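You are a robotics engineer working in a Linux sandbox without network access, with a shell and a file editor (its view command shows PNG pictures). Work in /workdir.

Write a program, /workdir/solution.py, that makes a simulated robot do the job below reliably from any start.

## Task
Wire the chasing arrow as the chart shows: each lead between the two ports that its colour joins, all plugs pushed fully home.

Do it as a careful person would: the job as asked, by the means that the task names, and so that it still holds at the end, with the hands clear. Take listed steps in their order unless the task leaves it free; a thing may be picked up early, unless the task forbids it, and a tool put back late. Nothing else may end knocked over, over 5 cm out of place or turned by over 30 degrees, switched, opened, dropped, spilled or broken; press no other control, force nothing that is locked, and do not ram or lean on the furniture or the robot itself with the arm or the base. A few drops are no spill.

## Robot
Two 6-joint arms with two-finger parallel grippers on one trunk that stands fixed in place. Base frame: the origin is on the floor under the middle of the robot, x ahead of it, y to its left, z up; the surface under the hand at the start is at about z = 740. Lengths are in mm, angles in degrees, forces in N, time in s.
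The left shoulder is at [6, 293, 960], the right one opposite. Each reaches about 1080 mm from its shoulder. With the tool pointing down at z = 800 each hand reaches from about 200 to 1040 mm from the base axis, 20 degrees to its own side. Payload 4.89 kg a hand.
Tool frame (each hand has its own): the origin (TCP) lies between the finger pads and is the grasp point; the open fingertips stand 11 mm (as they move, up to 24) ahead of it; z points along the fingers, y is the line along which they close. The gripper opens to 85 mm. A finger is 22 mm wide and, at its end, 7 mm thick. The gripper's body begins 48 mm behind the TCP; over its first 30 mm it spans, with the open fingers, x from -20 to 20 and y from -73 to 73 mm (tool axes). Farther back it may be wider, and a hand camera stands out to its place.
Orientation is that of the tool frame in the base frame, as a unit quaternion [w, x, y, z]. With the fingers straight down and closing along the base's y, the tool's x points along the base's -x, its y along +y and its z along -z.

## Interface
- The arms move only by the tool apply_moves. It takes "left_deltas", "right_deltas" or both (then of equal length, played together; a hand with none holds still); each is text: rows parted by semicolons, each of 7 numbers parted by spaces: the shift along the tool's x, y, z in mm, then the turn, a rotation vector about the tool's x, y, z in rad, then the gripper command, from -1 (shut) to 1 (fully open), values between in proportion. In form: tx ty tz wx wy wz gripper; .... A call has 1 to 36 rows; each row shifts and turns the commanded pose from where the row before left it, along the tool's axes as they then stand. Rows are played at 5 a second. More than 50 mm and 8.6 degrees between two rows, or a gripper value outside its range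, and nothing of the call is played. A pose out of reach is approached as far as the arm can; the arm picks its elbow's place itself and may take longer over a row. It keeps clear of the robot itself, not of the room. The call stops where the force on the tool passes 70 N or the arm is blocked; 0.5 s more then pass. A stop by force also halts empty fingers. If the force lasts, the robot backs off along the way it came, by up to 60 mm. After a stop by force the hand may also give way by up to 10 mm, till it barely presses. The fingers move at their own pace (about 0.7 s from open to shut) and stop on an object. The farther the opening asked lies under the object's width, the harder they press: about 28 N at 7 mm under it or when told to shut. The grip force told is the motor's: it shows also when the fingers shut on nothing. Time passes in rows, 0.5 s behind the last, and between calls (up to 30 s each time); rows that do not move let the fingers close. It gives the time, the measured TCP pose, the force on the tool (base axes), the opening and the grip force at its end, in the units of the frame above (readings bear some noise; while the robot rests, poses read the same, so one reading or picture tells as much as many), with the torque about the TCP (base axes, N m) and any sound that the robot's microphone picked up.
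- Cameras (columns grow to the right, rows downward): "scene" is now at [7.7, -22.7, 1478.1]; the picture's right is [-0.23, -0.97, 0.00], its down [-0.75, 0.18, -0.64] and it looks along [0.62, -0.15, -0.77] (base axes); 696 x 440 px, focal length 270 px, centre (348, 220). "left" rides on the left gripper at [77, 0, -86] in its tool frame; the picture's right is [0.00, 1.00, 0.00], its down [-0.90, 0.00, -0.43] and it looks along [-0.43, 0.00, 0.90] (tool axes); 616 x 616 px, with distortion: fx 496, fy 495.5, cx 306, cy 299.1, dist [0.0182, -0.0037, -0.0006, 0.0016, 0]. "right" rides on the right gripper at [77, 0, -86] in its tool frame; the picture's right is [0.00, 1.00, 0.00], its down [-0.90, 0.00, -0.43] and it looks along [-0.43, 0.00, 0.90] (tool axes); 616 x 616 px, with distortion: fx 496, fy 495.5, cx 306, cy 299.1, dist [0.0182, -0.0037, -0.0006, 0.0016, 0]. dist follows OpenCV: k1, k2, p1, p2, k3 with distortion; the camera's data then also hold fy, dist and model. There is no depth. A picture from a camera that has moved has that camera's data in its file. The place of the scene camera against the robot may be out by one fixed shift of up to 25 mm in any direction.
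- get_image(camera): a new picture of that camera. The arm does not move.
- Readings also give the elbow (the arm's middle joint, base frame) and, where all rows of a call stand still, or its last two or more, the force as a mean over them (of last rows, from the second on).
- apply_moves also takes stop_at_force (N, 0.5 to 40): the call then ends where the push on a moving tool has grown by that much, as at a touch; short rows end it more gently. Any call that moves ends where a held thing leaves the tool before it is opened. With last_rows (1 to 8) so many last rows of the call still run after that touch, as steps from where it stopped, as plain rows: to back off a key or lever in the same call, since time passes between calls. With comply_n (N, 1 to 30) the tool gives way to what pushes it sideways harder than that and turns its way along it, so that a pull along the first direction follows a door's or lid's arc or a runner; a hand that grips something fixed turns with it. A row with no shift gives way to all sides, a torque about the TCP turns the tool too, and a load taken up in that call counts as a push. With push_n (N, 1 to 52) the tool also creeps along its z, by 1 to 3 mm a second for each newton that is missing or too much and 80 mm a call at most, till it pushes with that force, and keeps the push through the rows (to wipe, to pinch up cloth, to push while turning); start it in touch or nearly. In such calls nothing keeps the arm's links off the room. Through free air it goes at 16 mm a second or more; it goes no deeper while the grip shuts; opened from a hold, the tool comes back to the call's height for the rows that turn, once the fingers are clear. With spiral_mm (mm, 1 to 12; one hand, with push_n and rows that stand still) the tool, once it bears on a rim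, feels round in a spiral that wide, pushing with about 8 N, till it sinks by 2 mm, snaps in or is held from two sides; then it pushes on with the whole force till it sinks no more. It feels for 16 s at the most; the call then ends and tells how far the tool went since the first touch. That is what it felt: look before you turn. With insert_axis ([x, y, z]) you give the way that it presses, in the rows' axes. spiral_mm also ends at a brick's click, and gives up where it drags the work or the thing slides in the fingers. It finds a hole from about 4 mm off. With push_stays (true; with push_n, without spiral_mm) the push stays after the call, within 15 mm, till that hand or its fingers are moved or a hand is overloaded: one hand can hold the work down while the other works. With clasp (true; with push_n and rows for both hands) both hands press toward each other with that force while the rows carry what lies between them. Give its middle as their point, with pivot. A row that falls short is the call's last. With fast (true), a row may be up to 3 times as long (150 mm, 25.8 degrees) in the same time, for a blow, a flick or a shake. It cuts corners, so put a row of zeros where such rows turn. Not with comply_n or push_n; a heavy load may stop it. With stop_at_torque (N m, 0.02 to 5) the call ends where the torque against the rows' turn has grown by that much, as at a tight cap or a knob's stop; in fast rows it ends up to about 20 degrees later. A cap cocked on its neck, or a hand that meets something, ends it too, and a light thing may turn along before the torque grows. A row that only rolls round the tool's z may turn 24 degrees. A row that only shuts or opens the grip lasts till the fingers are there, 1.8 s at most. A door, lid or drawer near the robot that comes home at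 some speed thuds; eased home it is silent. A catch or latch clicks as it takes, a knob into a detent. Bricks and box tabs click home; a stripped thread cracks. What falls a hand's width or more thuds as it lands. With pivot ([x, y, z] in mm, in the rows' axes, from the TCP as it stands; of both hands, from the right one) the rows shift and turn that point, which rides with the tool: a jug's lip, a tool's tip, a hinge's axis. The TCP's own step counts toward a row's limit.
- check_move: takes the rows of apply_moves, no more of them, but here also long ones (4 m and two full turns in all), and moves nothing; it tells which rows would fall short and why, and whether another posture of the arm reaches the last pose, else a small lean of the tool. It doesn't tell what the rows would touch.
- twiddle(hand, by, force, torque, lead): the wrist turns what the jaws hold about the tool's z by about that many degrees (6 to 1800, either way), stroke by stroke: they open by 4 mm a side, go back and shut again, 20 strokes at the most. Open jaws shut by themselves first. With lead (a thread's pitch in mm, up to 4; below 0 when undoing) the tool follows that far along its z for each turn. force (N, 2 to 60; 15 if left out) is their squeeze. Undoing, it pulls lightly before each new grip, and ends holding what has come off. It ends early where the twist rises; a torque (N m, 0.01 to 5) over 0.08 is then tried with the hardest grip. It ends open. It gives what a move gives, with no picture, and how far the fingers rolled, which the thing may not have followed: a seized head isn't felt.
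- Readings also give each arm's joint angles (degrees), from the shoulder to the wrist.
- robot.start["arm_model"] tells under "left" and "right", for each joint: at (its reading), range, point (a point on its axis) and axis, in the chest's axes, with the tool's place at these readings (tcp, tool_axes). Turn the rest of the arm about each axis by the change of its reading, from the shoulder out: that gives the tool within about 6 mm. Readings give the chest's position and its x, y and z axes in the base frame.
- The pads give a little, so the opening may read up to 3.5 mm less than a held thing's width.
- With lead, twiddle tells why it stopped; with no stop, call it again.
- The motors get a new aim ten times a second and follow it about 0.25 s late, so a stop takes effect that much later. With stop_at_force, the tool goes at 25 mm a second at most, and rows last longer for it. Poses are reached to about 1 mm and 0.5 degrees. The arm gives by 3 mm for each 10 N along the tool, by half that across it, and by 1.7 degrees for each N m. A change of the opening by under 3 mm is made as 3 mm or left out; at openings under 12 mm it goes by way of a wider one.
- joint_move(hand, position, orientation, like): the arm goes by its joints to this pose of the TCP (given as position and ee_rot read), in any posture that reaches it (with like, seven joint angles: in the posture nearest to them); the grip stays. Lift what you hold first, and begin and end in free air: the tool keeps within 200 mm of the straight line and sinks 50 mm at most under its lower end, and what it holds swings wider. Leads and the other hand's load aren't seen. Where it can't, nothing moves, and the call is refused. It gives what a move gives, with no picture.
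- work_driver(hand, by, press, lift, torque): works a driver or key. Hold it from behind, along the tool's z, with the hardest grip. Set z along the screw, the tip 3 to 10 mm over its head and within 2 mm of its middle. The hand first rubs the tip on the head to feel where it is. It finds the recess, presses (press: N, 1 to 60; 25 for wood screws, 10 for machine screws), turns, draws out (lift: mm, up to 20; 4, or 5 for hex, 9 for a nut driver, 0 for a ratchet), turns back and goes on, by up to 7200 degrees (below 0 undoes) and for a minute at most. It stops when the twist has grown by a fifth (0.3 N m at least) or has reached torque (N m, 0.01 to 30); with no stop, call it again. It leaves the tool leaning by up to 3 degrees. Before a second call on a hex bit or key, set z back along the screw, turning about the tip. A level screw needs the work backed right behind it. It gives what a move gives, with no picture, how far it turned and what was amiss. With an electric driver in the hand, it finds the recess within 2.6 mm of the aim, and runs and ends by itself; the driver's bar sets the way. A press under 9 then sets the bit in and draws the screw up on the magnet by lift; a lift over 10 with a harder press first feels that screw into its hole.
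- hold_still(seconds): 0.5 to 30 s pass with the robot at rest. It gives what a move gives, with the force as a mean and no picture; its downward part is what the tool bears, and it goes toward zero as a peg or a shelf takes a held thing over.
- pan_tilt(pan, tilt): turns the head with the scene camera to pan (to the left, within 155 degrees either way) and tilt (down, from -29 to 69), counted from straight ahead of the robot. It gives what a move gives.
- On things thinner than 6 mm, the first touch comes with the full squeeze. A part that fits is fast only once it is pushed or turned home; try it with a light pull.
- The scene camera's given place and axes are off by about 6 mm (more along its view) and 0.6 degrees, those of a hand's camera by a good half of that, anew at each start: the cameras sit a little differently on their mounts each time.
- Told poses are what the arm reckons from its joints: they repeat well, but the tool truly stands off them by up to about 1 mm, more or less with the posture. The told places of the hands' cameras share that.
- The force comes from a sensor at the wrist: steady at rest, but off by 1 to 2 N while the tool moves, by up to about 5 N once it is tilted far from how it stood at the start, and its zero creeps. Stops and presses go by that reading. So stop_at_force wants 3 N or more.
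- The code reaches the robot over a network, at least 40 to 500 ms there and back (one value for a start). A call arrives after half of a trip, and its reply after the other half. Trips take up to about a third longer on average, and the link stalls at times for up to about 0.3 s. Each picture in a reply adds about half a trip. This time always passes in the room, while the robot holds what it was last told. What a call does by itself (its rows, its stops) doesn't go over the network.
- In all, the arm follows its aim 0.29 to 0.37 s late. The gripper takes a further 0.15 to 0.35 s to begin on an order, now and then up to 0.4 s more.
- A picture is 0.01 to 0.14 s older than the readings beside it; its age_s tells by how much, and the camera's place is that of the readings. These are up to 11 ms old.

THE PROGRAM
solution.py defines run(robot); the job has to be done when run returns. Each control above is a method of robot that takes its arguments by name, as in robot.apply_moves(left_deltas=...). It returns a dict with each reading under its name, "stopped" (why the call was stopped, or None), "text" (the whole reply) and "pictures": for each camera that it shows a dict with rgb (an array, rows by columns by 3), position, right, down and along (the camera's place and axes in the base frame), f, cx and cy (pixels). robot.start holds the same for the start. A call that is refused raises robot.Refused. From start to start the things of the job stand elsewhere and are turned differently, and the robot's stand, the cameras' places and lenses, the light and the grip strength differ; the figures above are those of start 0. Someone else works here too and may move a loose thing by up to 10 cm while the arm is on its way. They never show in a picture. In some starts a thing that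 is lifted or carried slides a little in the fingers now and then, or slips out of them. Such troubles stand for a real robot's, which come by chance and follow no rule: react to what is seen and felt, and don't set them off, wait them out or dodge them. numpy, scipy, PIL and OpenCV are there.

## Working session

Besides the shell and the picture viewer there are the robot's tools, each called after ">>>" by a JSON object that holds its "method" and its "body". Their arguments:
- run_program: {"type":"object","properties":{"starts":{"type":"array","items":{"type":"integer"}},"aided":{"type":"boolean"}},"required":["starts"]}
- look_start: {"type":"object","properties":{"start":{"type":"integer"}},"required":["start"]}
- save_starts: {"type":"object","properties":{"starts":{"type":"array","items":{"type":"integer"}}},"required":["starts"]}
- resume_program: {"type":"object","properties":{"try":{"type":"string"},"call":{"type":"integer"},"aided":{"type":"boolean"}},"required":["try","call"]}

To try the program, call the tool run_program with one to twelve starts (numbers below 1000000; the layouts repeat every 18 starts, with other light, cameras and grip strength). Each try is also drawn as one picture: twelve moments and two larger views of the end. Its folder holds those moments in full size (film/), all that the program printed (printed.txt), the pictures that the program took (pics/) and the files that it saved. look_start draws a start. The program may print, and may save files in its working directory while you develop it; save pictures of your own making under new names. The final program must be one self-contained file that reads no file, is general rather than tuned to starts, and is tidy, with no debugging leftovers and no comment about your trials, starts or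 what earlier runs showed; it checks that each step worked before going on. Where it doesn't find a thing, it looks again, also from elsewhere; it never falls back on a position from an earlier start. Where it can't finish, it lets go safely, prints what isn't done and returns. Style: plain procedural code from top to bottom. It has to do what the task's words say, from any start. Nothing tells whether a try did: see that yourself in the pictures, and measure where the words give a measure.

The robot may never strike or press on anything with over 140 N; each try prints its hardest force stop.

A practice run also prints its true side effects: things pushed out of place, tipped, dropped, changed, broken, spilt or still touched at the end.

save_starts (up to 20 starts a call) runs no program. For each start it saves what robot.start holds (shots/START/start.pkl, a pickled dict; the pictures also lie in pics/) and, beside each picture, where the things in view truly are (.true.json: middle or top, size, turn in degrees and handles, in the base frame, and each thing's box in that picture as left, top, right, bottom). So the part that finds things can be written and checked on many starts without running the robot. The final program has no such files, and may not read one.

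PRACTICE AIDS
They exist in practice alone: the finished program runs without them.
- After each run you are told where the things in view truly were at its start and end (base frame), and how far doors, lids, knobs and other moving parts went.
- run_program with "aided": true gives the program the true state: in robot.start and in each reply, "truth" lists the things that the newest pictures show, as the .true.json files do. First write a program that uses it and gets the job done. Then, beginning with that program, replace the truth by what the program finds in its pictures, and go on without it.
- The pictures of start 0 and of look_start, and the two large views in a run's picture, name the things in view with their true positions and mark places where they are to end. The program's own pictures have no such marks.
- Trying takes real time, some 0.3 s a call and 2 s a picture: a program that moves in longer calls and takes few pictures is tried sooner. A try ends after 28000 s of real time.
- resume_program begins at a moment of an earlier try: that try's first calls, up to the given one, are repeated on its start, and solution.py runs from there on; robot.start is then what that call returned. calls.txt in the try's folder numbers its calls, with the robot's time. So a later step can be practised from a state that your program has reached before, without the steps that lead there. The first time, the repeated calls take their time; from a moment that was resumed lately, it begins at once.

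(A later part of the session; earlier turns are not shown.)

>>> {"method": "run_program", "body": {"starts": [306000,324001,342002,360003,378004,396005,414006,432010,450013,468015,486016,504009]}}

```text
start 306000: the program ran to its end; ended at 704 s after 353 calls; force stops 0; side effects: none; picture: runs/039_start306000/film.png
truly, at the start (base frame, mm): yellow lead middle [474.0, -157.0, 742.0]; yellow plug middle [446.0, 97.0, 746.0], turned 7.0 degrees; yellow plug middle [503.0, -412.0, 746.0], turned -174.0 degrees; blue lead middle [567.0, -188.0, 742.0]; blue plug middle [531.0, 66.0, 746.0], turned 9.0 degrees; blue plug middle [604.0, -441.0, 746.0], turned -172.0 degrees; red lead middle [638.0, -259.0, 742.0]; red plug middle [627.0, -3.0, 746.0], turned 3.0 degrees; red plug middle [651.0, -515.0, 746.0], turned -178.0 degrees; green lead middle [711.0, -305.0, 742.0]; green plug middle [677.0, -51.0, 746.0], turned 7.0 degrees; green plug middle [744.0, -559.0, 746.0], turned -172.0 degrees; black lead middle [546.0, 118.0, 742.0]; black plug middle [611.0, 181.0, 746.0], turned -62.0 degrees; black plug middle [653.0, 101.0, 746.0], turned -62.0 degrees; wiring chart middle [941.0, 7.0, 873.0], turned -90.0 degrees
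truly, at the end (base frame, mm): yellow lead middle [670.0, -286.0, 760.0]; yellow plug middle [751.0, -86.0, 768.0], turned -90.0 degrees; yellow plug middle [751.0, -485.0, 768.0], turned -90.0 degrees; blue lead middle [630.0, -289.0, 752.0]; blue plug middle [751.0, -158.0, 768.0], turned -90.0 degrees; blue plug middle [751.0, -424.0, 768.0], turned -91.0 degrees; red lead middle [641.0, -205.0, 750.0]; red plug middle [751.0, -50.0, 768.0], turned -90.0 degrees; red plug middle [751.0, -365.0, 768.0], turned -90.0 degrees; green lead middle [628.0, -235.0, 751.0]; green plug middle [751.0, -122.0, 768.0], turned -90.0 degrees; green plug middle [751.0, -305.0, 768.0], turned -90.0 degrees; black lead middle [667.0, 89.0, 754.0]; black plug middle [751.0, 145.0, 768.0], turned -90.0 degrees; black plug middle [751.0, 5.0, 768.0], turned -90.0 degrees
All ten plugs are home, as the chart shows.

start 324001: the program ran to its end; ended at 754 s after 393 calls; force stops 0; side effects: none; picture: runs/039_start324001/film.png
truly, at the start (base frame, mm): yellow lead middle [473.0, -105.0, 742.0]; yellow plug middle [429.0, 147.0, 746.0], turned 10.0 degrees; yellow plug middle [518.0, -357.0, 746.0], turned -170.0 degrees; blue lead middle [568.0, -219.0, 742.0]; blue plug middle [570.0, 38.0, 746.0], turned 0.0 degrees; blue plug middle [567.0, -475.0, 746.0], turned 179.0 degrees; red lead middle [733.0, -106.0, 743.0]; red plug middle [707.0, 145.0, 746.0], turned 3.0 degrees; red plug middle [701.0, -345.0, 747.0], turned 148.0 degrees; green lead middle [724.0, -244.0, 742.0]; green plug middle [684.0, 7.0, 746.0], turned 6.0 degrees; green plug middle [751.0, -495.0, 746.0], turned 171.0 degrees; black lead middle [515.0, 203.0, 742.0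]; black plug middle [615.0, 217.0, 746.0], turned -108.0 degrees; black plug middle [587.0, 131.0, 746.0], turned -108.0 degrees; wiring chart middle [949.0, 140.0, 873.0], turned -90.0 degrees
truly, at the end (base frame, mm): yellow lead middle [670.0, -186.0, 760.0]; yellow plug middle [751.0, 14.0, 768.0], turned -90.0 degrees; yellow plug middle [751.0, -385.0, 768.0], turned -90.0 degrees; blue lead middle [631.0, -185.0, 752.0]; blue plug middle [751.0, -58.0, 768.0], turned -90.0 degrees; blue plug middle [751.0, -325.0, 768.0], turned -90.0 degrees; red lead middle [644.0, -118.0, 750.0]; red plug middle [751.0, 50.0, 768.0], turned -90.0 degrees; red plug middle [751.0, -265.0, 768.0], turned -90.0 degrees; green lead middle [629.0, -139.0, 751.0]; green plug middle [751.0, -22.0, 767.0], turned -90.0 degrees; green plug middle [751.0, -205.0, 768.0], turned -90.0 degrees; black lead middle [665.0, 175.0, 754.0]; black plug middle [751.0, 105.0, 768.0], turned -90.0 degrees
All ten plugs are home, as the chart shows.

start 342002: the program ran to its end; ended at 623 s after 356 calls; force stops 0; side effects: none; picture: runs/039_start342002/film.png
truly, at the start (base frame, mm): yellow lead middle [439.0, -181.0, 742.0]; yellow plug middle [505.0, 63.0, 746.0], turned -6.0 degrees; yellow plug middle [388.0, -429.0, 746.0], turned 166.0 degrees; blue lead middle [474.0, -270.0, 743.0]; blue plug middle [434.0, -19.0, 746.0], turned 20.0 degrees; blue plug middle [483.0, -526.0, 746.0], turned -178.0 degrees; red lead middle [565.0, -259.0, 742.0]; red plug middle [541.0, -3.0, 746.0], turned 6.0 degrees; red plug middle [590.0, -514.0, 746.0], turned -175.0 degrees; green lead middle [625.0, -283.0, 742.0]; green plug middle [624.0, -27.0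, 746.0], turned 0.0 degrees; green plug middle [625.0, -539.0, 746.0], turned -180.0 degrees; black lead middle [499.0, 130.0, 742.0]; black plug middle [577.0, 187.0, 746.0], turned -75.0 degrees; black plug middle [601.0, 100.0, 746.0], turned -75.0 degrees; wiring chart middle [889.0, 0.0, 873.0], turned -90.0 degrees
truly, at the end (base frame, mm): yellow lead middle [620.0, -284.0, 760.0]; yellow plug middle [701.0, -86.0, 768.0], turned -90.0 degrees; yellow plug middle [701.0, -485.0, 768.0], turned -90.0 degrees; blue lead middle [581.0, -298.0, 752.0]; blue plug middle [701.0, -158.0, 768.0], turned -90.0 degrees; blue plug middle [701.0, -425.0, 768.0], turned -90.0 degrees; red lead middle [590.0, -207.0, 750.0]; red plug middle [701.0, -50.0, 768.0], turned -90.0 degrees; red plug middle [701.0, -365.0, 767.0], turned -90.0 degrees; green lead middle [573.0, -211.0, 751.0]; green plug middle [701.0, -122.0, 768.0], turned -90.0 degrees; green plug middle [701.0, -305.0, 768.0], turned -90.0 degrees; black lead middle [615.0, 82.0, 754.0]; black plug middle [701.0, 145.0, 768.0], turned -90.0 degrees; black plug middle [701.0, 5.0, 768.0], turned -90.0 degrees
All ten plugs are home, as the chart shows.

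start 360003: the program ran to its end; ended at 862 s after 411 calls; force stops 0; side effects: none; picture: runs/039_start360003/film.png
truly, at the start (base frame, mm): yellow lead middle [517.0, -112.0, 742.0]; yellow plug middle [535.0, 143.0, 746.0], turned -4.0 degrees; yellow plug middle [500.0, -368.0, 746.0], turned 176.0 degrees; blue lead middle [630.0, -225.0, 743.0]; blue plug middle [579.0, 26.0, 746.0], turned 13.0 degrees; blue plug middle [676.0, -477.0, 746.0], turned -170.0 degrees; red lead middle [610.0, 33.0, 742.0]; red plug middle [611.0, 289.0, 746.0], turned -2.0 degrees; red plug middle [603.0, -223.0, 746.0], turned 178.0 degrees; green lead middle [655.0, -37.0, 742.0]; green plug middle [630.0, 217.0, 746.0], turned 3.0 degrees; green plug middle [695.0, -290.0, 746.0], turned -170.0 degrees; black lead middle [623.0, 308.0, 742.0]; black plug middle [705.0, 367.0, 746.0], turned -81.0 degrees; black plug middle [720.0, 278.0, 746.0], turned -81.0 degrees; wiring chart middle [939.0, 150.0, 873.0], turned -90.0 degrees
truly, at the end (base frame, mm): yellow lead middle [670.0, -134.0, 754.0]; yellow plug middle [751.0, 64.0, 768.0], turned -90.0 degrees; yellow plug middle [751.0, -334.0, 768.0], turned -91.0 degrees; blue lead middle [655.0, -162.0, 751.0]; blue plug middle [751.0, -8.0, 768.0], turned -90.0 degrees; blue plug middle [751.0, -275.0, 768.0], turned -90.0 degrees; red lead middle [643.0, -52.0, 750.0]; red plug middle [751.0, 100.0, 768.0], turned -90.0 degrees; red plug middle [751.0, -215.0, 768.0], turned -90.0 degrees; green lead middle [628.0, -92.0, 753.0]; green plug middle [751.0, 28.0, 768.0], turned -90.0 degrees; green plug middle [751.0, -155.0, 768.0], turned -90.0 degrees; black lead middle [665.0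, 225.0, 754.0]
All ten plugs are home, as the chart shows.

start 378004: the program ran to its end; ended at 635 s after 350 calls; force stops 0; side effects: none; picture: runs/039_start378004/film.png
truly, at the start (base frame, mm): yellow lead middle [523.0, -63.0, 742.0]; yellow plug middle [533.0, 193.0, 746.0], turned -2.0 degrees; yellow plug middle [513.0, -320.0, 746.0], turned 178.0 degrees; blue lead middle [630.0, -72.0, 742.0]; blue plug middle [617.0, 184.0, 746.0], turned 4.0 degrees; blue plug middle [644.0, -328.0, 746.0], turned -177.0 degrees; red lead middle [656.0, 26.0, 743.0]; red plug middle [654.0, 283.0, 747.0], turned 1.0 degrees; red plug middle [659.0, -230.0, 746.0], turned -180.0 degrees; green lead middle [717.0, -84.0, 742.0]; green plug middle [719.0, 172.0, 746.0], turned -1.0 degrees; green plug middle [715.0, -341.0, 746.0], turned 179.0 degrees; black lead middle [607.0, 267.0, 742.0]; black plug middle [668.0, 348.0, 746.0], turned -63.0 degrees; black plug middle [708.0, 267.0, 746.0], turned -63.0 degrees; wiring chart middle [989.0, 150.0, 873.0], turned -90.0 degrees
truly, at the end (base frame, mm): yellow lead middle [720.0, -135.0, 760.0]; yellow plug middle [801.0, 64.0, 768.0], turned -90.0 degrees; yellow plug middle [801.0, -335.0, 768.0], turned -90.0 degrees; blue lead middle [681.0, -146.0, 751.0]; blue plug middle [801.0, -8.0, 768.0], turned -90.0 degrees; blue plug middle [801.0, -275.0, 768.0], turned -90.0 degrees; red lead middle [690.0, -54.0, 750.0]; red plug middle [801.0, 100.0, 768.0], turned -90.0 degrees; red plug middle [801.0, -215.0, 768.0], turned -90.0 degrees; green lead middle [673.0, -64.0, 751.0]; green plug middle [801.0, 28.0, 768.0], turned -90.0 degrees; green plug middle [801.0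, -155.0, 768.0], turned -90.0 degrees; black lead middle [715.0, 225.0, 754.0]; black plug middle [801.0, 295.0, 768.0], turned -90.0 degrees; black plug middle [801.0, 155.0, 768.0], turned -90.0 degrees
All ten plugs are home, as the chart shows.

start 396005: the program ran to its end; ended at 725 s after 392 calls; force stops 0; side effects: none; picture: runs/039_start396005/film.png
truly, at the start (base frame, mm): yellow lead middle [588.0, 35.0, 742.0]; yellow plug middle [613.0, 290.0, 746.0], turned -5.0 degrees; yellow plug middle [563.0, -220.0, 746.0], turned 174.0 degrees; blue lead middle [636.0, -42.0, 742.0]; blue plug middle [668.0, 212.0, 746.0], turned -6.0 degrees; blue plug middle [606.0, -297.0, 746.0], turned 173.0 degrees; red lead middle [803.0, 16.0, 743.0]; red plug middle [845.0, 255.0, 746.0], turned 11.0 degrees; red plug middle [731.0, -219.0, 746.0], turned -175.0 degrees; green lead middle [791.0, -83.0, 742.0]; green plug middle [783.0, 173.0, 746.0], turned 0.0 degrees; green plug middle [805.0, -339.0, 746.0], turned -177.0 degrees; black lead middle [629.0, 338.0, 742.0]; black plug middle [719.0, 353.0, 746.0], turned -97.0 degrees; black plug middle [708.0, 264.0, 746.0], turned -97.0 degrees
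truly, at the end (base frame, mm): yellow lead middle [770.0, -86.0, 760.0]; yellow plug middle [851.0, 114.0, 768.0], turned -90.0 degrees; yellow plug middle [851.0, -285.0, 768.0], turned -90.0 degrees; blue lead middle [731.0, -89.0, 751.0]; blue plug middle [851.0, 42.0, 767.0], turned -90.0 degrees; blue plug middle [851.0, -225.0, 768.0], turned -90.0 degrees; red lead middle [740.0, -5.0, 752.0]; red plug middle [851.0, 150.0, 768.0], turned -90.0 degrees; red plug middle [851.0, -165.0, 768.0], turned -90.0 degrees; green lead middle [724.0, -7.0, 750.0]; green plug middle [851.0, 78.0, 768.0], turned -90.0 degrees; green plug middle [851.0, -105.0, 768.0], turned -90.0 degrees; black lead middle [767.0, 288.0, 754.0]
All ten plugs are home, as the chart shows.

start 414006: the program ran to its end; ended at 753 s after 392 calls; force stops 0; side effects: none; picture: runs/039_start414006/film.png
truly, at the start (base frame, mm): yellow lead middle [537.0, -178.0, 742.0]; yellow plug middle [471.0, 70.0, 746.0], turned 15.0 degrees; yellow plug middle [603.0, -425.0, 746.0], turned -165.0 degrees; blue lead middle [731.0, -350.0, 744.0]; blue plug middle [763.0, -104.0, 746.0], turned 11.0 degrees; blue plug middle [706.0, -599.0, 746.0], turned -177.0 degrees; red lead middle [789.0, -281.0, 742.0]; red plug middle [773.0, -25.0, 746.0], turned 4.0 degrees; red plug middle [807.0, -536.0, 746.0], turned -177.0 degrees; green lead middle [725.0, -205.0, 742.0]; green plug middle [706.0, 50.0, 746.0], turned 4.0 degrees; green plug middle [742.0, -460.0, 746.0], turned 178.0 degrees; black lead middle [571.0, 174.0, 742.0]; black plug middle [665.0, 213.0, 746.0], turned -94.0 degrees; black plug middle [658.0, 123.0, 746.0], turned -94.0 degrees
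truly, at the end (base frame, mm): yellow lead middle [720.0, -236.0, 760.0]; yellow plug middle [801.0, -36.0, 768.0], turned -90.0 degrees; yellow plug middle [801.0, -435.0, 768.0], turned -90.0 degrees; blue lead middle [681.0, -243.0, 751.0]; blue plug middle [801.0, -108.0, 768.0], turned -90.0 degrees; blue plug middle [801.0, -375.0, 768.0], turned -90.0 degrees; red lead middle [690.0, -156.0, 753.0]; red plug middle [801.0, 0.0, 768.0], turned -90.0 degrees; red plug middle [801.0, -315.0, 768.0], turned -90.0 degrees; green lead middle [685.0, -141.0, 752.0]; green plug middle [801.0, -72.0, 768.0], turned -90.0 degrees; green plug middle [801.0, -255.0, 768.0], turned -89.0 degrees; black lead middle [715.0, 125.0, 754.0]; black plug middle [801.0, 195.0, 768.0], turned -90.0 degrees; black plug middle [801.0, 55.0, 768.0], turned -90.0 degrees
All ten plugs are home, as the chart shows.

start 432010: the program ran to its end; ended at 655 s after 380 calls; force stops 0; side effects: none; picture: runs/039_start432010/film.png
truly, at the start (base frame, mm): yellow lead middle [523.0, -107.0, 742.0]; yellow plug middle [540.0, 138.0, 746.0], turned 14.0 degrees; yellow plug middle [501.0, -356.0, 746.0], turned -177.0 degrees; blue lead middle [650.0, -258.0, 742.0]; blue plug middle [669.0, -4.0, 746.0], turned 0.0 degrees; blue plug middle [637.0, -513.0, 746.0], turned 176.0 degrees; red lead middle [645.0, -102.0, 743.0]; red plug middle [618.0, 151.0, 746.0], turned 8.0 degrees; red plug middle [681.0, -352.0, 746.0], turned 179.0 degrees; green lead middle [529.0, -111.0, 743.0]; green plug middle [500.0, 143.0, 746.0], turned 7.0 degrees; green plug middle [567.0, -365.0, 746.0], turned -173.0 degrees; black lead middle [497.0, 225.0, 742.0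]; black plug middle [571.0, 295.0, 746.0], turned -73.0 degrees; black plug middle [597.0, 209.0, 746.0], turned -73.0 degrees; wiring chart middle [896.0, 111.0, 873.0], turned -91.0 degrees
truly, at the end (base frame, mm): yellow lead middle [622.0, -183.0, 759.0]; yellow plug middle [701.0, 14.0, 768.0], turned -90.0 degrees; yellow plug middle [701.0, -385.0, 768.0], turned -90.0 degrees; blue lead middle [587.0, -193.0, 750.0]; blue plug middle [701.0, -58.0, 768.0], turned -90.0 degrees; blue plug middle [701.0, -325.0, 768.0], turned -90.0 degrees; red lead middle [594.0, -124.0, 753.0]; red plug middle [701.0, 50.0, 768.0], turned -89.0 degrees; red plug middle [701.0, -265.0, 768.0], turned -90.0 degrees; green lead middle [572.0, -114.0, 753.0]; green plug middle [701.0, -22.0, 768.0], turned -90.0 degrees; green plug middle [701.0, -205.0, 768.0], turned -90.0 degrees; black lead middle [615.0, 175.0, 754.0]; black plug middle [701.0, 245.0, 768.0], turned -90.0 degrees; black plug middle [701.0, 105.0, 768.0], turned -90.0 degrees
All ten plugs are home, as the chart shows.

start 450013: the program ran to its end; ended at 771 s after 406 calls; force stops 0; side effects: none; picture: runs/039_start450013/film.png
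truly, at the start (base frame, mm): yellow lead middle [603.0, -111.0, 742.0]; yellow plug middle [613.0, 145.0, 746.0], turned -2.0 degrees; yellow plug middle [593.0, -367.0, 746.0], turned 178.0 degrees; blue lead middle [811.0, -345.0, 742.0]; blue plug middle [836.0, -90.0, 746.0], turned -4.0 degrees; blue plug middle [791.0, -600.0, 746.0], turned 175.0 degrees; red lead middle [808.0, -292.0, 743.0]; red plug middle [742.0, -47.0, 746.0], turned 6.0 degrees; red plug middle [848.0, -537.0, 746.0], turned 170.0 degrees; green lead middle [775.0, -234.0, 743.0]; green plug middle [806.0, 18.0, 746.0], turned 6.0 degrees; green plug middle [721.0, -484.0, 746.0], turned 171.0 degrees; black lead middle [624.0, 208.0, 742.0]; black plug middle [723.0, 233.0, 746.0], turned -102.0 degrees; black plug middle [704.0, 145.0, 746.0], turned -102.0 degrees
truly, at the end (base frame, mm): yellow lead middle [770.0, -236.0, 761.0]; yellow plug middle [851.0, -36.0, 768.0], turned -90.0 degrees; yellow plug middle [851.0, -435.0, 768.0], turned -90.0 degrees; blue lead middle [736.0, -221.0, 751.0]; blue plug middle [851.0, -108.0, 768.0], turned -90.0 degrees; blue plug middle [851.0, -375.0, 768.0], turned -90.0 degrees; red lead middle [744.0, -171.0, 751.0]; red plug middle [851.0, 0.0, 768.0], turned -90.0 degrees; red plug middle [851.0, -315.0, 768.0], turned -90.0 degrees; green lead middle [722.0, -163.0, 752.0]; green plug middle [851.0, -72.0, 768.0], turned -90.0 degrees; green plug middle [851.0, -255.0, 768.0], turned -90.0 degrees; black lead middle [765.0, 126.0, 754.0]; black plug middle [851.0, 195.0, 768.0], turned -90.0 degrees; black plug middle [851.0, 55.0, 768.0], turned -90.0 degrees
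All ten plugs are home, as the chart shows.

start 468015: the program ran to its end; ended at 886 s after 461 calls; force stops 0; side effects: none; picture: runs/039_start468015/film.png
truly, at the start (base frame, mm): yellow lead middle [462.0, -267.0, 742.0]; yellow plug middle [420.0, -15.0, 746.0], turned 10.0 degrees; yellow plug middle [504.0, -520.0, 746.0], turned -171.0 degrees; blue lead middle [644.0, -383.0, 744.0]; blue plug middle [658.0, -133.0, 749.0], turned 11.0 degrees; blue plug middle [638.0, -636.0, 746.0], turned 179.0 degrees; red lead middle [612.0, -293.0, 743.0]; red plug middle [577.0, -43.0, 746.0], turned 2.0 degrees; red plug middle [674.0, -540.0, 746.0], turned -171.0 degrees; green lead middle [621.0, -294.0, 742.0]; green plug middle [667.0, -41.0, 746.0], turned -10.0 degrees; green plug middle [577.0, -547.0, 746.0], turned 173.0 degrees; black lead middle [556.0, 51.0, 742.0]; black plug middle [643.0, 103.0, 746.0], turned -86.0 degrees; black plug middle [650.0, 13.0, 746.0], turned -86.0 degrees; wiring chart middle [897.0, -15.0, 873.0], turned -90.0 degrees
truly, at the end (base frame, mm): yellow lead middle [621.0, -286.0, 757.0]; yellow plug middle [701.0, -86.0, 768.0], turned -90.0 degrees; yellow plug middle [701.0, -485.0, 767.0], turned -90.0 degrees; blue lead middle [581.0, -289.0, 750.0]; blue plug middle [701.0, -158.0, 768.0], turned -90.0 degrees; blue plug middle [701.0, -425.0, 768.0], turned -90.0 degrees; red lead middle [590.0, -212.0, 751.0]; red plug middle [701.0, -50.0, 768.0], turned -90.0 degrees; red plug middle [701.0, -365.0, 768.0], turned -90.0 degrees; green lead middle [579.0, -220.0, 749.0]; green plug middle [701.0, -122.0, 768.0], turned -90.0 degrees; green plug middle [701.0, -305.0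, 768.0], turned -90.0 degrees; black lead middle [615.0, 75.0, 754.0]; black plug middle [701.0, 145.0, 768.0], turned -90.0 degrees; black plug middle [701.0, 5.0, 768.0], turned -90.0 degrees
All ten plugs are home, as the chart shows.

start 486016: the program ran to its end; ended at 780 s after 410 calls; force stops 0; side effects: none; picture: runs/039_start486016/film.png
truly, at the start (base frame, mm): yellow lead middle [449.0, -177.0, 742.0]; yellow plug middle [459.0, 79.0, 746.0], turned -2.0 degrees; yellow plug middle [438.0, -433.0, 746.0], turned 178.0 degrees; blue lead middle [531.0, -231.0, 742.0]; blue plug middle [562.0, 24.0, 746.0], turned -6.0 degrees; blue plug middle [502.0, -485.0, 746.0], turned 173.0 degrees; red lead middle [614.0, -113.0, 742.0]; red plug middle [650.0, 141.0, 746.0], turned -7.0 degrees; red plug middle [576.0, -366.0, 746.0], turned 170.0 degrees; green lead middle [621.0, -225.0, 742.0]; green plug middle [679.0, 25.0, 746.0], turned -14.0 degrees; green plug middle [560.0, -474.0, 746.0], turned 162.0 degrees; black lead middle [490.0, 128.0, 742.0]; black plug middle [547.0, 195.0, 746.0], turned -55.0 degrees; black plug middle [598.0, 122.0, 746.0], turned -55.0 degrees; wiring chart middle [890.0, 103.0, 873.0], turned -90.0 degrees
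truly, at the end (base frame, mm): yellow lead middle [620.0, -186.0, 760.0]; yellow plug middle [701.0, 14.0, 768.0], turned -90.0 degrees; yellow plug middle [701.0, -385.0, 768.0], turned -90.0 degrees; blue lead middle [581.0, -192.0, 751.0]; blue plug middle [701.0, -58.0, 768.0], turned -90.0 degrees; blue plug middle [701.0, -325.0, 768.0], turned -90.0 degrees; red lead middle [592.0, -107.0, 750.0]; red plug middle [701.0, 50.0, 768.0], turned -90.0 degrees; red plug middle [701.0, -265.0, 768.0], turned -90.0 degrees; green lead middle [572.0, -111.0, 751.0]; green plug middle [701.0, -22.0, 768.0], turned -90.0 degrees; green plug middle [701.0, -205.0, 768.0], turned -90.0 degrees; black lead middle [618.0, 190.0, 755.0]; black plug middle [701.0, 245.0, 768.0], turned -90.0 degrees; black plug middle [701.0, 105.0, 768.0], turned -90.0 degrees
All ten plugs are home, as the chart shows.

start 504009: the program ran to its end; ended at 777 s after 420 calls; force stops 0; side effects: none; picture: runs/039_start504009/film.png
truly, at the start (base frame, mm): yellow lead middle [583.0, -164.0, 742.0]; yellow plug middle [604.0, 87.0, 746.0], turned 7.0 degrees; yellow plug middle [556.0, -418.0, 746.0], turned 174.0 degrees; blue lead middle [634.0, -226.0, 743.0]; blue plug middle [563.0, 5.0, 747.0], turned 41.0 degrees; blue plug middle [633.0, -479.0, 746.0], turned -176.0 degrees; red lead middle [696.0, -155.0, 742.0]; red plug middle [732.0, 99.0, 746.0], turned -7.0 degrees; red plug middle [662.0, -409.0, 746.0], turned 172.0 degrees; green lead middle [786.0, -245.0, 742.0]; green plug middle [779.0, 12.0, 746.0], turned 1.0 degrees; green plug middle [793.0, -501.0, 746.0], turned -178.0 degrees; black lead middle [646.0, 267.0, 742.0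]; black plug middle [745.0, 290.0, 746.0], turned -103.0 degrees; black plug middle [725.0, 203.0, 746.0], turned -103.0 degrees
truly, at the end (base frame, mm): yellow lead middle [720.0, -234.0, 760.0]; yellow plug middle [801.0, -36.0, 768.0], turned -90.0 degrees; yellow plug middle [801.0, -435.0, 768.0], turned -90.0 degrees; blue lead middle [681.0, -245.0, 752.0]; blue plug middle [801.0, -108.0, 768.0], turned -90.0 degrees; blue plug middle [801.0, -375.0, 768.0], turned -90.0 degrees; red lead middle [691.0, -153.0, 751.0]; red plug middle [801.0, 0.0, 768.0], turned -90.0 degrees; red plug middle [801.0, -315.0, 768.0], turned -90.0 degrees; green lead middle [674.0, -175.0, 751.0]; green plug middle [801.0, -72.0, 768.0], turned -90.0 degrees; green plug middle [801.0, -255.0, 768.0], turned -90.0 degrees; black lead middle [715.0, 123.0, 754.0]; black plug middle [801.0, 195.0, 768.0], turned -90.0 degrees; black plug middle [801.0, 55.0, 768.0], turned -90.0 degrees
All ten plugs are home, as the chart shows.
```

```bash
cd /workdir && ls runs/039_start360003 && ls runs/039_start360003/pics | tail -30 && head -c 1500 runs/039_start360003/calls.txt && echo ... && tail -n 12 runs/039_start360003/calls.txt | cut -c1-400
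```

```text
calls.txt
film
film.png
pics
printed.txt
solution.py
391_right.json
391_right.png
394_left.json
394_left.png
402_left.json
402_left.png
415_left.json
415_left.png
417_left.json
417_left.png
419_left.json
419_left.png
434_left.json
434_left.png
436_left.json
436_left.png
438_left.json
438_left.png
440_left.json
440_left.png
442_left.json
442_left.png
447_right.json
447_right.png
451_right.json
451_right.png
455_right.json
455_right.png
459_right.json
459_right.png
1 1.1 s apply_moves
2 2.3 s apply_moves
3 4.7 s apply_moves
4 5.1 s get_image
5 8.6 s apply_moves
6 10.9 s apply_moves
7 11.3 s get_image
8 15.0 s apply_moves
9 17.8 s apply_moves
10 18.2 s get_image
11 20.9 s apply_moves
12 21.3 s get_image
13 23.9 s apply_moves
14 24.3 s get_image
15 26.9 s apply_moves
16 27.3 s get_image
17 30.3 s apply_moves
18 30.7 s get_image
19 33.1 s apply_moves
20 33.6 s get_image
21 35.8 s apply_moves
22 36.2 s get_image
23 39.8 s apply_moves
24 42.5 s apply_moves
25 42.9 s get_image
26 45.5 s apply_moves
27 45.9 s get_image
28 48.5 s apply_moves
29 48.9 s get_image
30 51.5 s apply_moves
31 51.9 s get_image
32 55.0 s apply_moves
33 55.3 s get_image
34 57.8 s apply_moves
35 58.2 s get_image
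36 60.5 s apply_moves
37 60.8 s get_image
38 64.1 s apply_moves
39 64.7 s get_image
40 67.8 s apply_moves
41 68.2 s get_image
42 68.7 s get_image
43 75.1 s apply_moves
44 75.5 s get_image
45 79.1 s apply_moves
46 80.3 s apply_moves
47 84.6 s apply_moves
48 86.7 s apply_moves
49 88.0 s apply_moves
50 90.6 s apply_moves
51 97.0 s apply_moves
52 97.4 s get_image
53 99.5 s apply_moves
54 101.5 s apply_moves
55 104.8 s apply_moves
56 107.9 s apply_moves
57 109.5 s apply_moves
58 111.2 s apply_moves
59 112.8 s apply_moves
60 114.5 s apply_moves
61 115.7 s apply_moves
62 117.9 s apply_moves
63 119.8 s apply_moves
64 121.0 s apply_moves
65 122.4 s apply_moves
66 124.1 s apply_moves
67 124.5 s get_image
68 126.1 s apply_moves
69 129.2 s apply_moves
70 129.7 s get_image
71 ...
400 843.5 s get_image
401 845.0 s apply_moves
402 846.6 s apply_moves
403 848.3 s apply_moves
404 848.7 s get_image
405 850.2 s apply_moves
406 851.8 s apply_moves
407 853.6 s apply_moves
408 853.9 s get_image
409 855.6 s apply_moves
410 858.6 s apply_moves
411 861.8 s apply_moves
```

```bash
cd /workdir && for d in runs/039_*; do echo "$d spiral=$(grep -c spiral $d/calls.txt) left_tool=$(grep -ciE 'left the|leaves|slip|slid|lost' $d/calls.txt) thud=$(grep -ci thud $d/calls.txt) snap=$(grep -ci snap $d/calls.txt)"; done
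```

```text
runs/039_start306000 spiral=0 left_tool=0 thud=0 snap=0
runs/039_start324001 spiral=0 left_tool=0 thud=0 snap=0
runs/039_start342002 spiral=0 left_tool=0 thud=0 snap=0
runs/039_start360003 spiral=0 left_tool=0 thud=0 snap=0
runs/039_start378004 spiral=0 left_tool=0 thud=0 snap=0
runs/039_start396005 spiral=0 left_tool=0 thud=0 snap=0
runs/039_start414006 spiral=0 left_tool=0 thud=0 snap=0
runs/039_start432010 spiral=0 left_tool=0 thud=0 snap=0
runs/039_start450013 spiral=0 left_tool=0 thud=0 snap=0
runs/039_start468015 spiral=0 left_tool=0 thud=0 snap=0
runs/039_start486016 spiral=0 left_tool=0 thud=0 snap=0
runs/039_start504009 spiral=0 left_tool=0 thud=0 snap=0
```

```bash
cd /workdir && python3 - <<'EOF'
import glob,os
from PIL import Image, ImageDraw
runs=sorted(glob.glob('runs/039_*'))
print(Image.open(sorted(glob.glob(runs[3]+'/pics/*.png'))[-1]).size)
W,H=130,150
for half in (0,1):
    sheet=Image.new('RGB',(W*10+70,H*6))
    d=ImageDraw.Draw(sheet)
    for r,run in enumerate(runs[half*6:half*6+6]):
        pics=sorted(glob.glob(run+'/pics/*.png'),key=lambda p:int(os.path.basename(p).split('_')[0]))[-10:]
        d.text((2,r*H+60),run.split('start')[1],fill='white')
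        for c,p in enumerate(pics):
            im=Image.open(p).convert('RGB').crop((306-65,170,306+65,320)).rotate(180)
            sheet.paste(im,(70+c*W,r*H))
    sheet.save(f'end039_{half}.png')
EOF
```

```text
(616, 616)
```

View /workdir/end039_0.png

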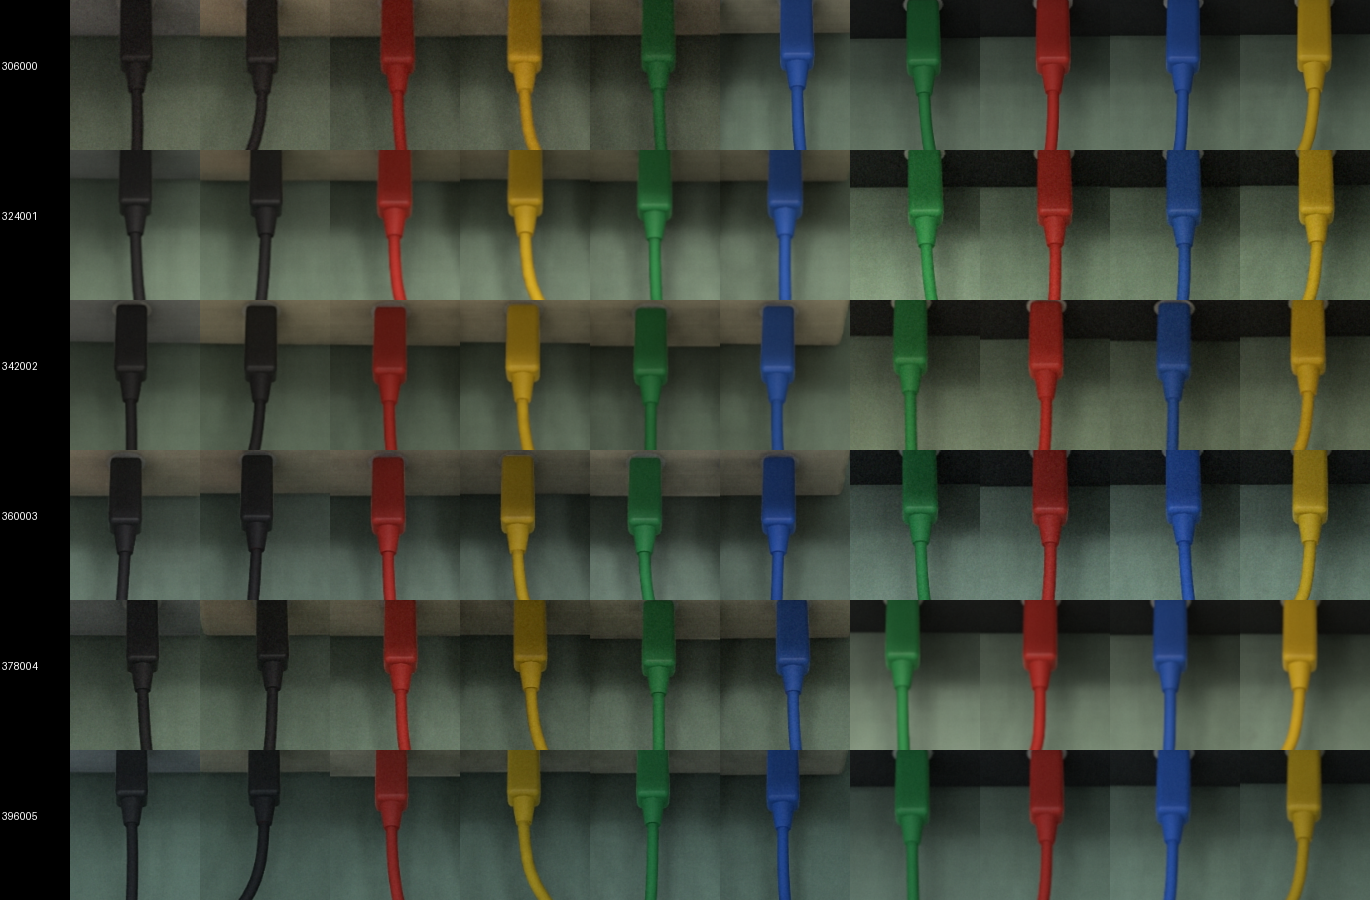

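View /workdir/end039_1.png

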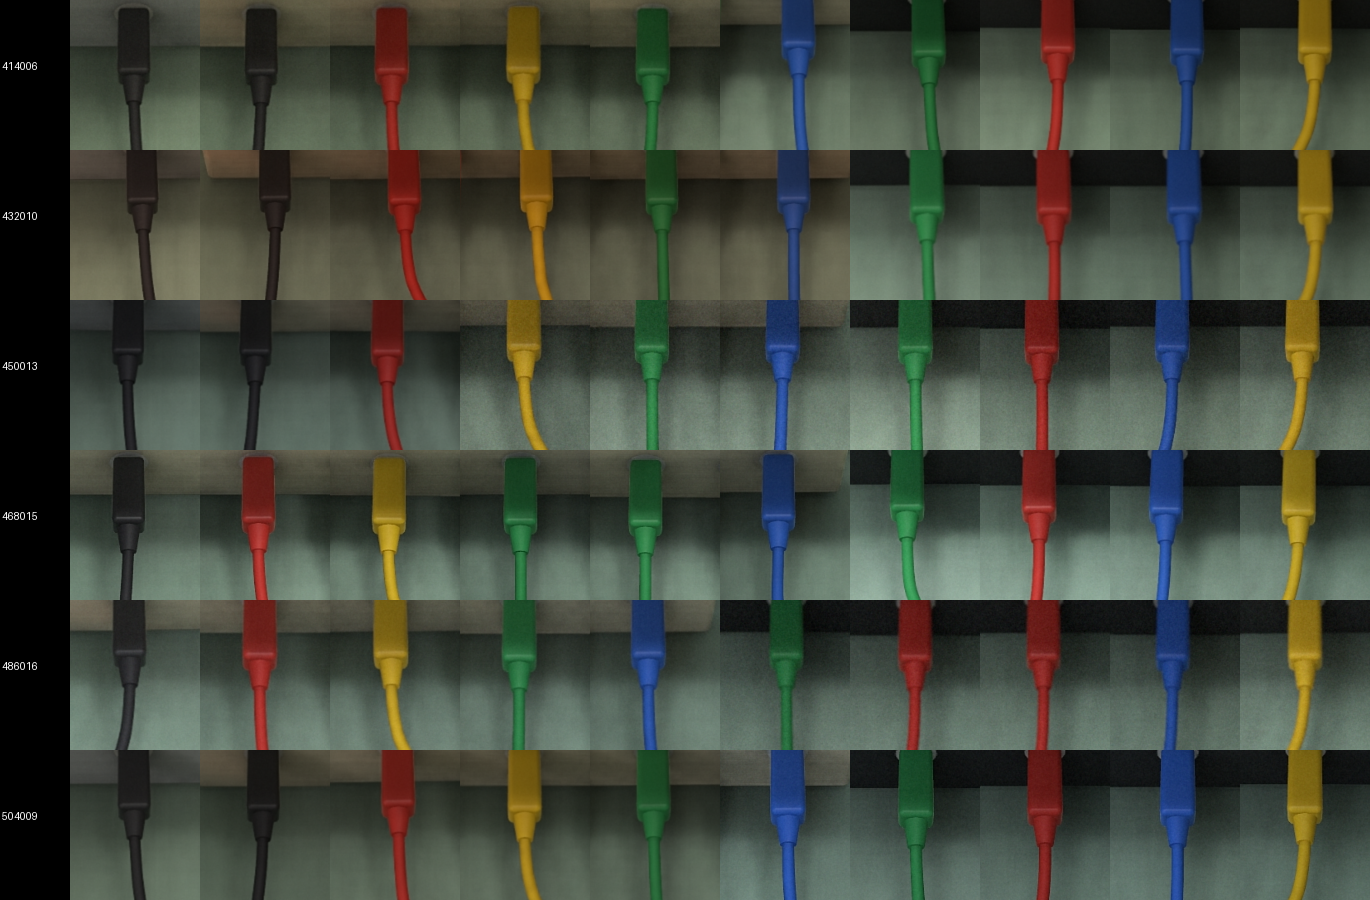

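```bash
cd /workdir && python3 - <<'EOF'
import glob,os
from PIL import Image, ImageDraw
names=['324001','360003','396005']
W,H=420,480
sheet=Image.new('RGB',(W*3,H*2))
d=ImageDraw.Draw(sheet)
for c,n in enumerate(names):
    pics=sorted(glob.glob(f'runs/039_start{n}/pics/*.png'),key=lambda p:int(os.path.basename(p).split('_')[0]))[-10:]
    for r in (0,1):
        im=Image.open(pics[r]).convert('RGB').crop((306-70,210,306+70,370)).rotate(180).resize((W,H),Image.LANCZOS).point(lambda v:min(255,int(v*1.8)))
        sheet.paste(im,(c*W,r*H)); d.text((c*W+4,r*H+4),n+' '+('OUT','IN')[r],fill='yellow')
sheet.save('black039.png')
EOF
for n in 468015 486016; do echo $n; tail -n 62 runs/039_start$n/calls.txt | awk '{printf "%s:%s ", $1, substr($4,1,3)} END{print ""}'; done; cmp solution.py runs/039_start504009/solution.py && echo "solution.py is the tested file"
```

```text
468015
400:app 401:get 402:app 403:get 404:app 405:get 406:app 407:app 408:app 409:app 410:app 411:app 412:app 413:app 414:app 415:app 416:app 417:app 418:app 419:app 420:get 421:app 422:get 423:app 424:get 425:app 426:get 427:app 428:app 429:app 430:app 431:app 432:app 433:app 434:app 435:app 436:app 437:app 438:app 439:app 440:get 441:app 442:get 443:app 444:app 445:app 446:get 447:app 448:app 449:app 450:get 451:app 452:app 453:app 454:get 455:app 456:app 457:app 458:get 459:app 460:app 461:app 
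486016
349:app 350:app 351:app 352:app 353:app 354:app 355:app 356:app 357:app 358:app 359:app 360:get 361:app 362:get 363:app 364:get 365:app 366:get 367:app 368:get 369:app 370:get 371:app 372:get 373:app 374:app 375:app 376:get 377:app 378:app 379:app 380:get 381:app 382:app 383:app 384:app 385:app 386:app 387:app 388:app 389:app 390:app 391:app 392:app 393:app 394:app 395:app 396:app 397:app 398:app 399:get 400:app 401:app 402:app 403:get 404:app 405:app 406:app 407:get 408:app 409:app 410:app 
solution.py is the tested file
```

View /workdir/black039.png

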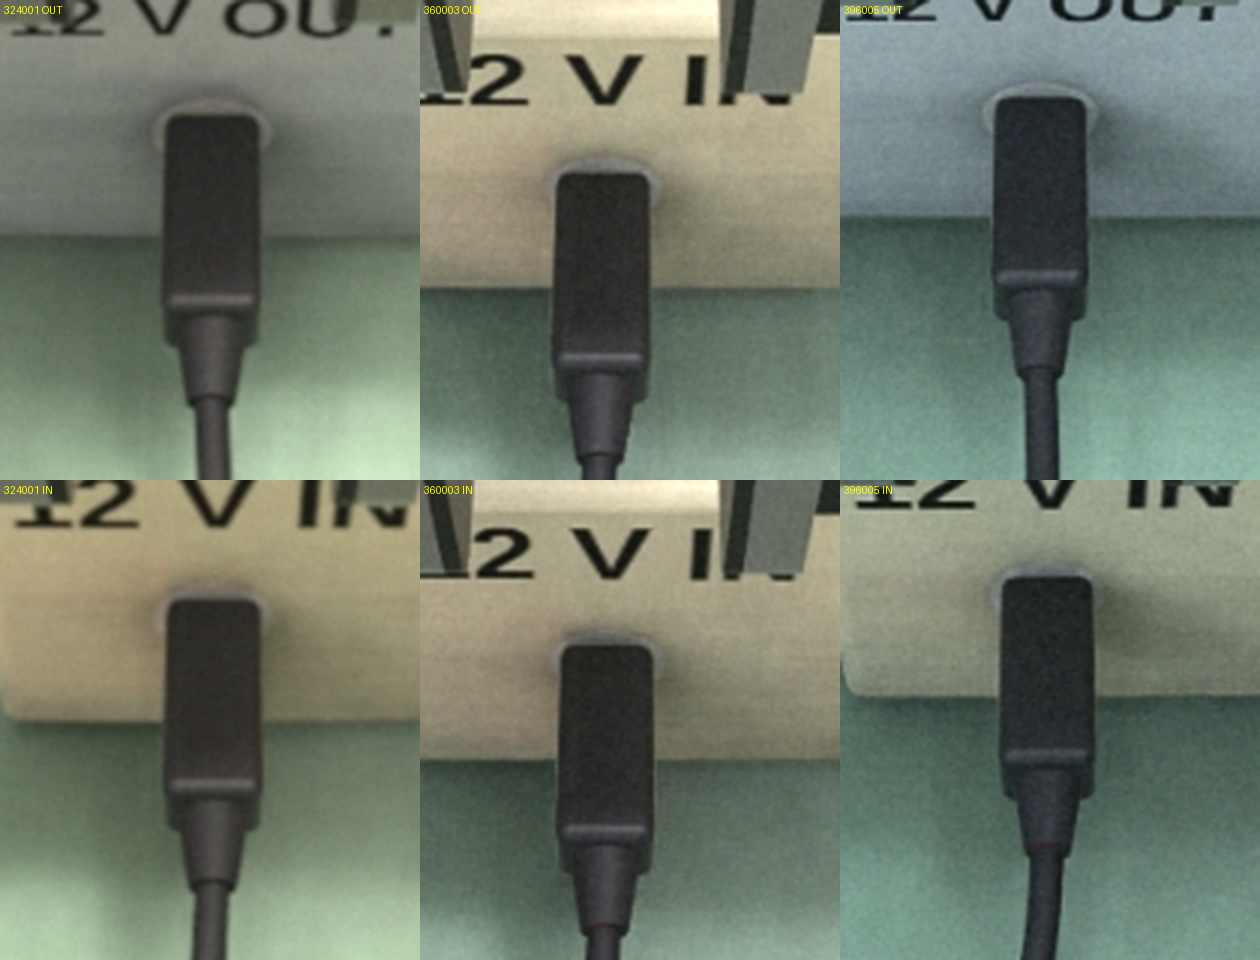

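```bash
cd /workdir && python3 - <<'EOF'
import glob,os
from PIL import Image
pics=sorted(glob.glob('runs/039_start360003/pics/*.png'),key=lambda p:int(os.path.basename(p).split('_')[0]))
print(pics[-12:])
Image.open(pics[-11]).convert('RGB').crop((306-70,210,306+70,370)).rotate(180).resize((420,480),Image.LANCZOS).point(lambda v:min(255,int(v*1.8))).save('black039b.png')
# re-pushes in the last round: long gaps of moves between the last eleven pictures
for run in sorted(glob.glob('runs/039_*')):
    calls=[l.split() for l in open(run+'/calls.txt')]
    gets=[int(c[0]) for c in calls if c[3]=='get_image'][-11:]
    print(run,[b-a for a,b in zip(gets,gets[1:])])
EOF
```

```text
['runs/039_start360003/pics/415_left.png', 'runs/039_start360003/pics/417_left.png', 'runs/039_start360003/pics/419_left.png', 'runs/039_start360003/pics/434_left.png', 'runs/039_start360003/pics/436_left.png', 'runs/039_start360003/pics/438_left.png', 'runs/039_start360003/pics/440_left.png', 'runs/039_start360003/pics/442_left.png', 'runs/039_start360003/pics/447_right.png', 'runs/039_start360003/pics/451_right.png', 'runs/039_start360003/pics/455_right.png', 'runs/039_start360003/pics/459_right.png']
runs/039_start306000 [2, 2, 2, 2, 2, 3, 4, 4, 4, 4]
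runs/039_start324001 [15, 2, 2, 2, 2, 2, 4, 4, 4, 4]
runs/039_start342002 [15, 2, 2, 2, 2, 2, 4, 4, 4, 4]
runs/039_start360003 [2, 15, 2, 2, 2, 2, 4, 4, 4, 4]
runs/039_start378004 [2, 2, 2, 2, 2, 2, 4, 4, 4, 4]
runs/039_start396005 [2, 2, 2, 2, 2, 2, 4, 4, 4, 4]
runs/039_start414006 [2, 2, 2, 2, 2, 3, 4, 4, 4, 4]
runs/039_start432010 [2, 2, 2, 2, 2, 2, 4, 4, 4, 4]
runs/039_start450013 [2, 2, 2, 3, 2, 2, 4, 4, 4, 4]
runs/039_start468015 [15, 2, 2, 2, 14, 2, 4, 4, 4, 4]
runs/039_start486016 [2, 2, 2, 2, 2, 4, 4, 19, 4, 4]
runs/039_start504009 [2, 2, 2, 2, 2, 3, 4, 4, 4, 4]
```

View /workdir/black039b.png

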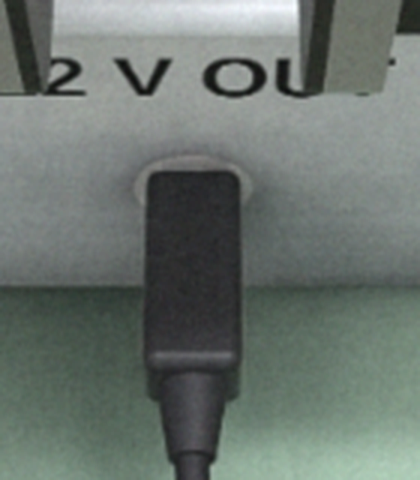

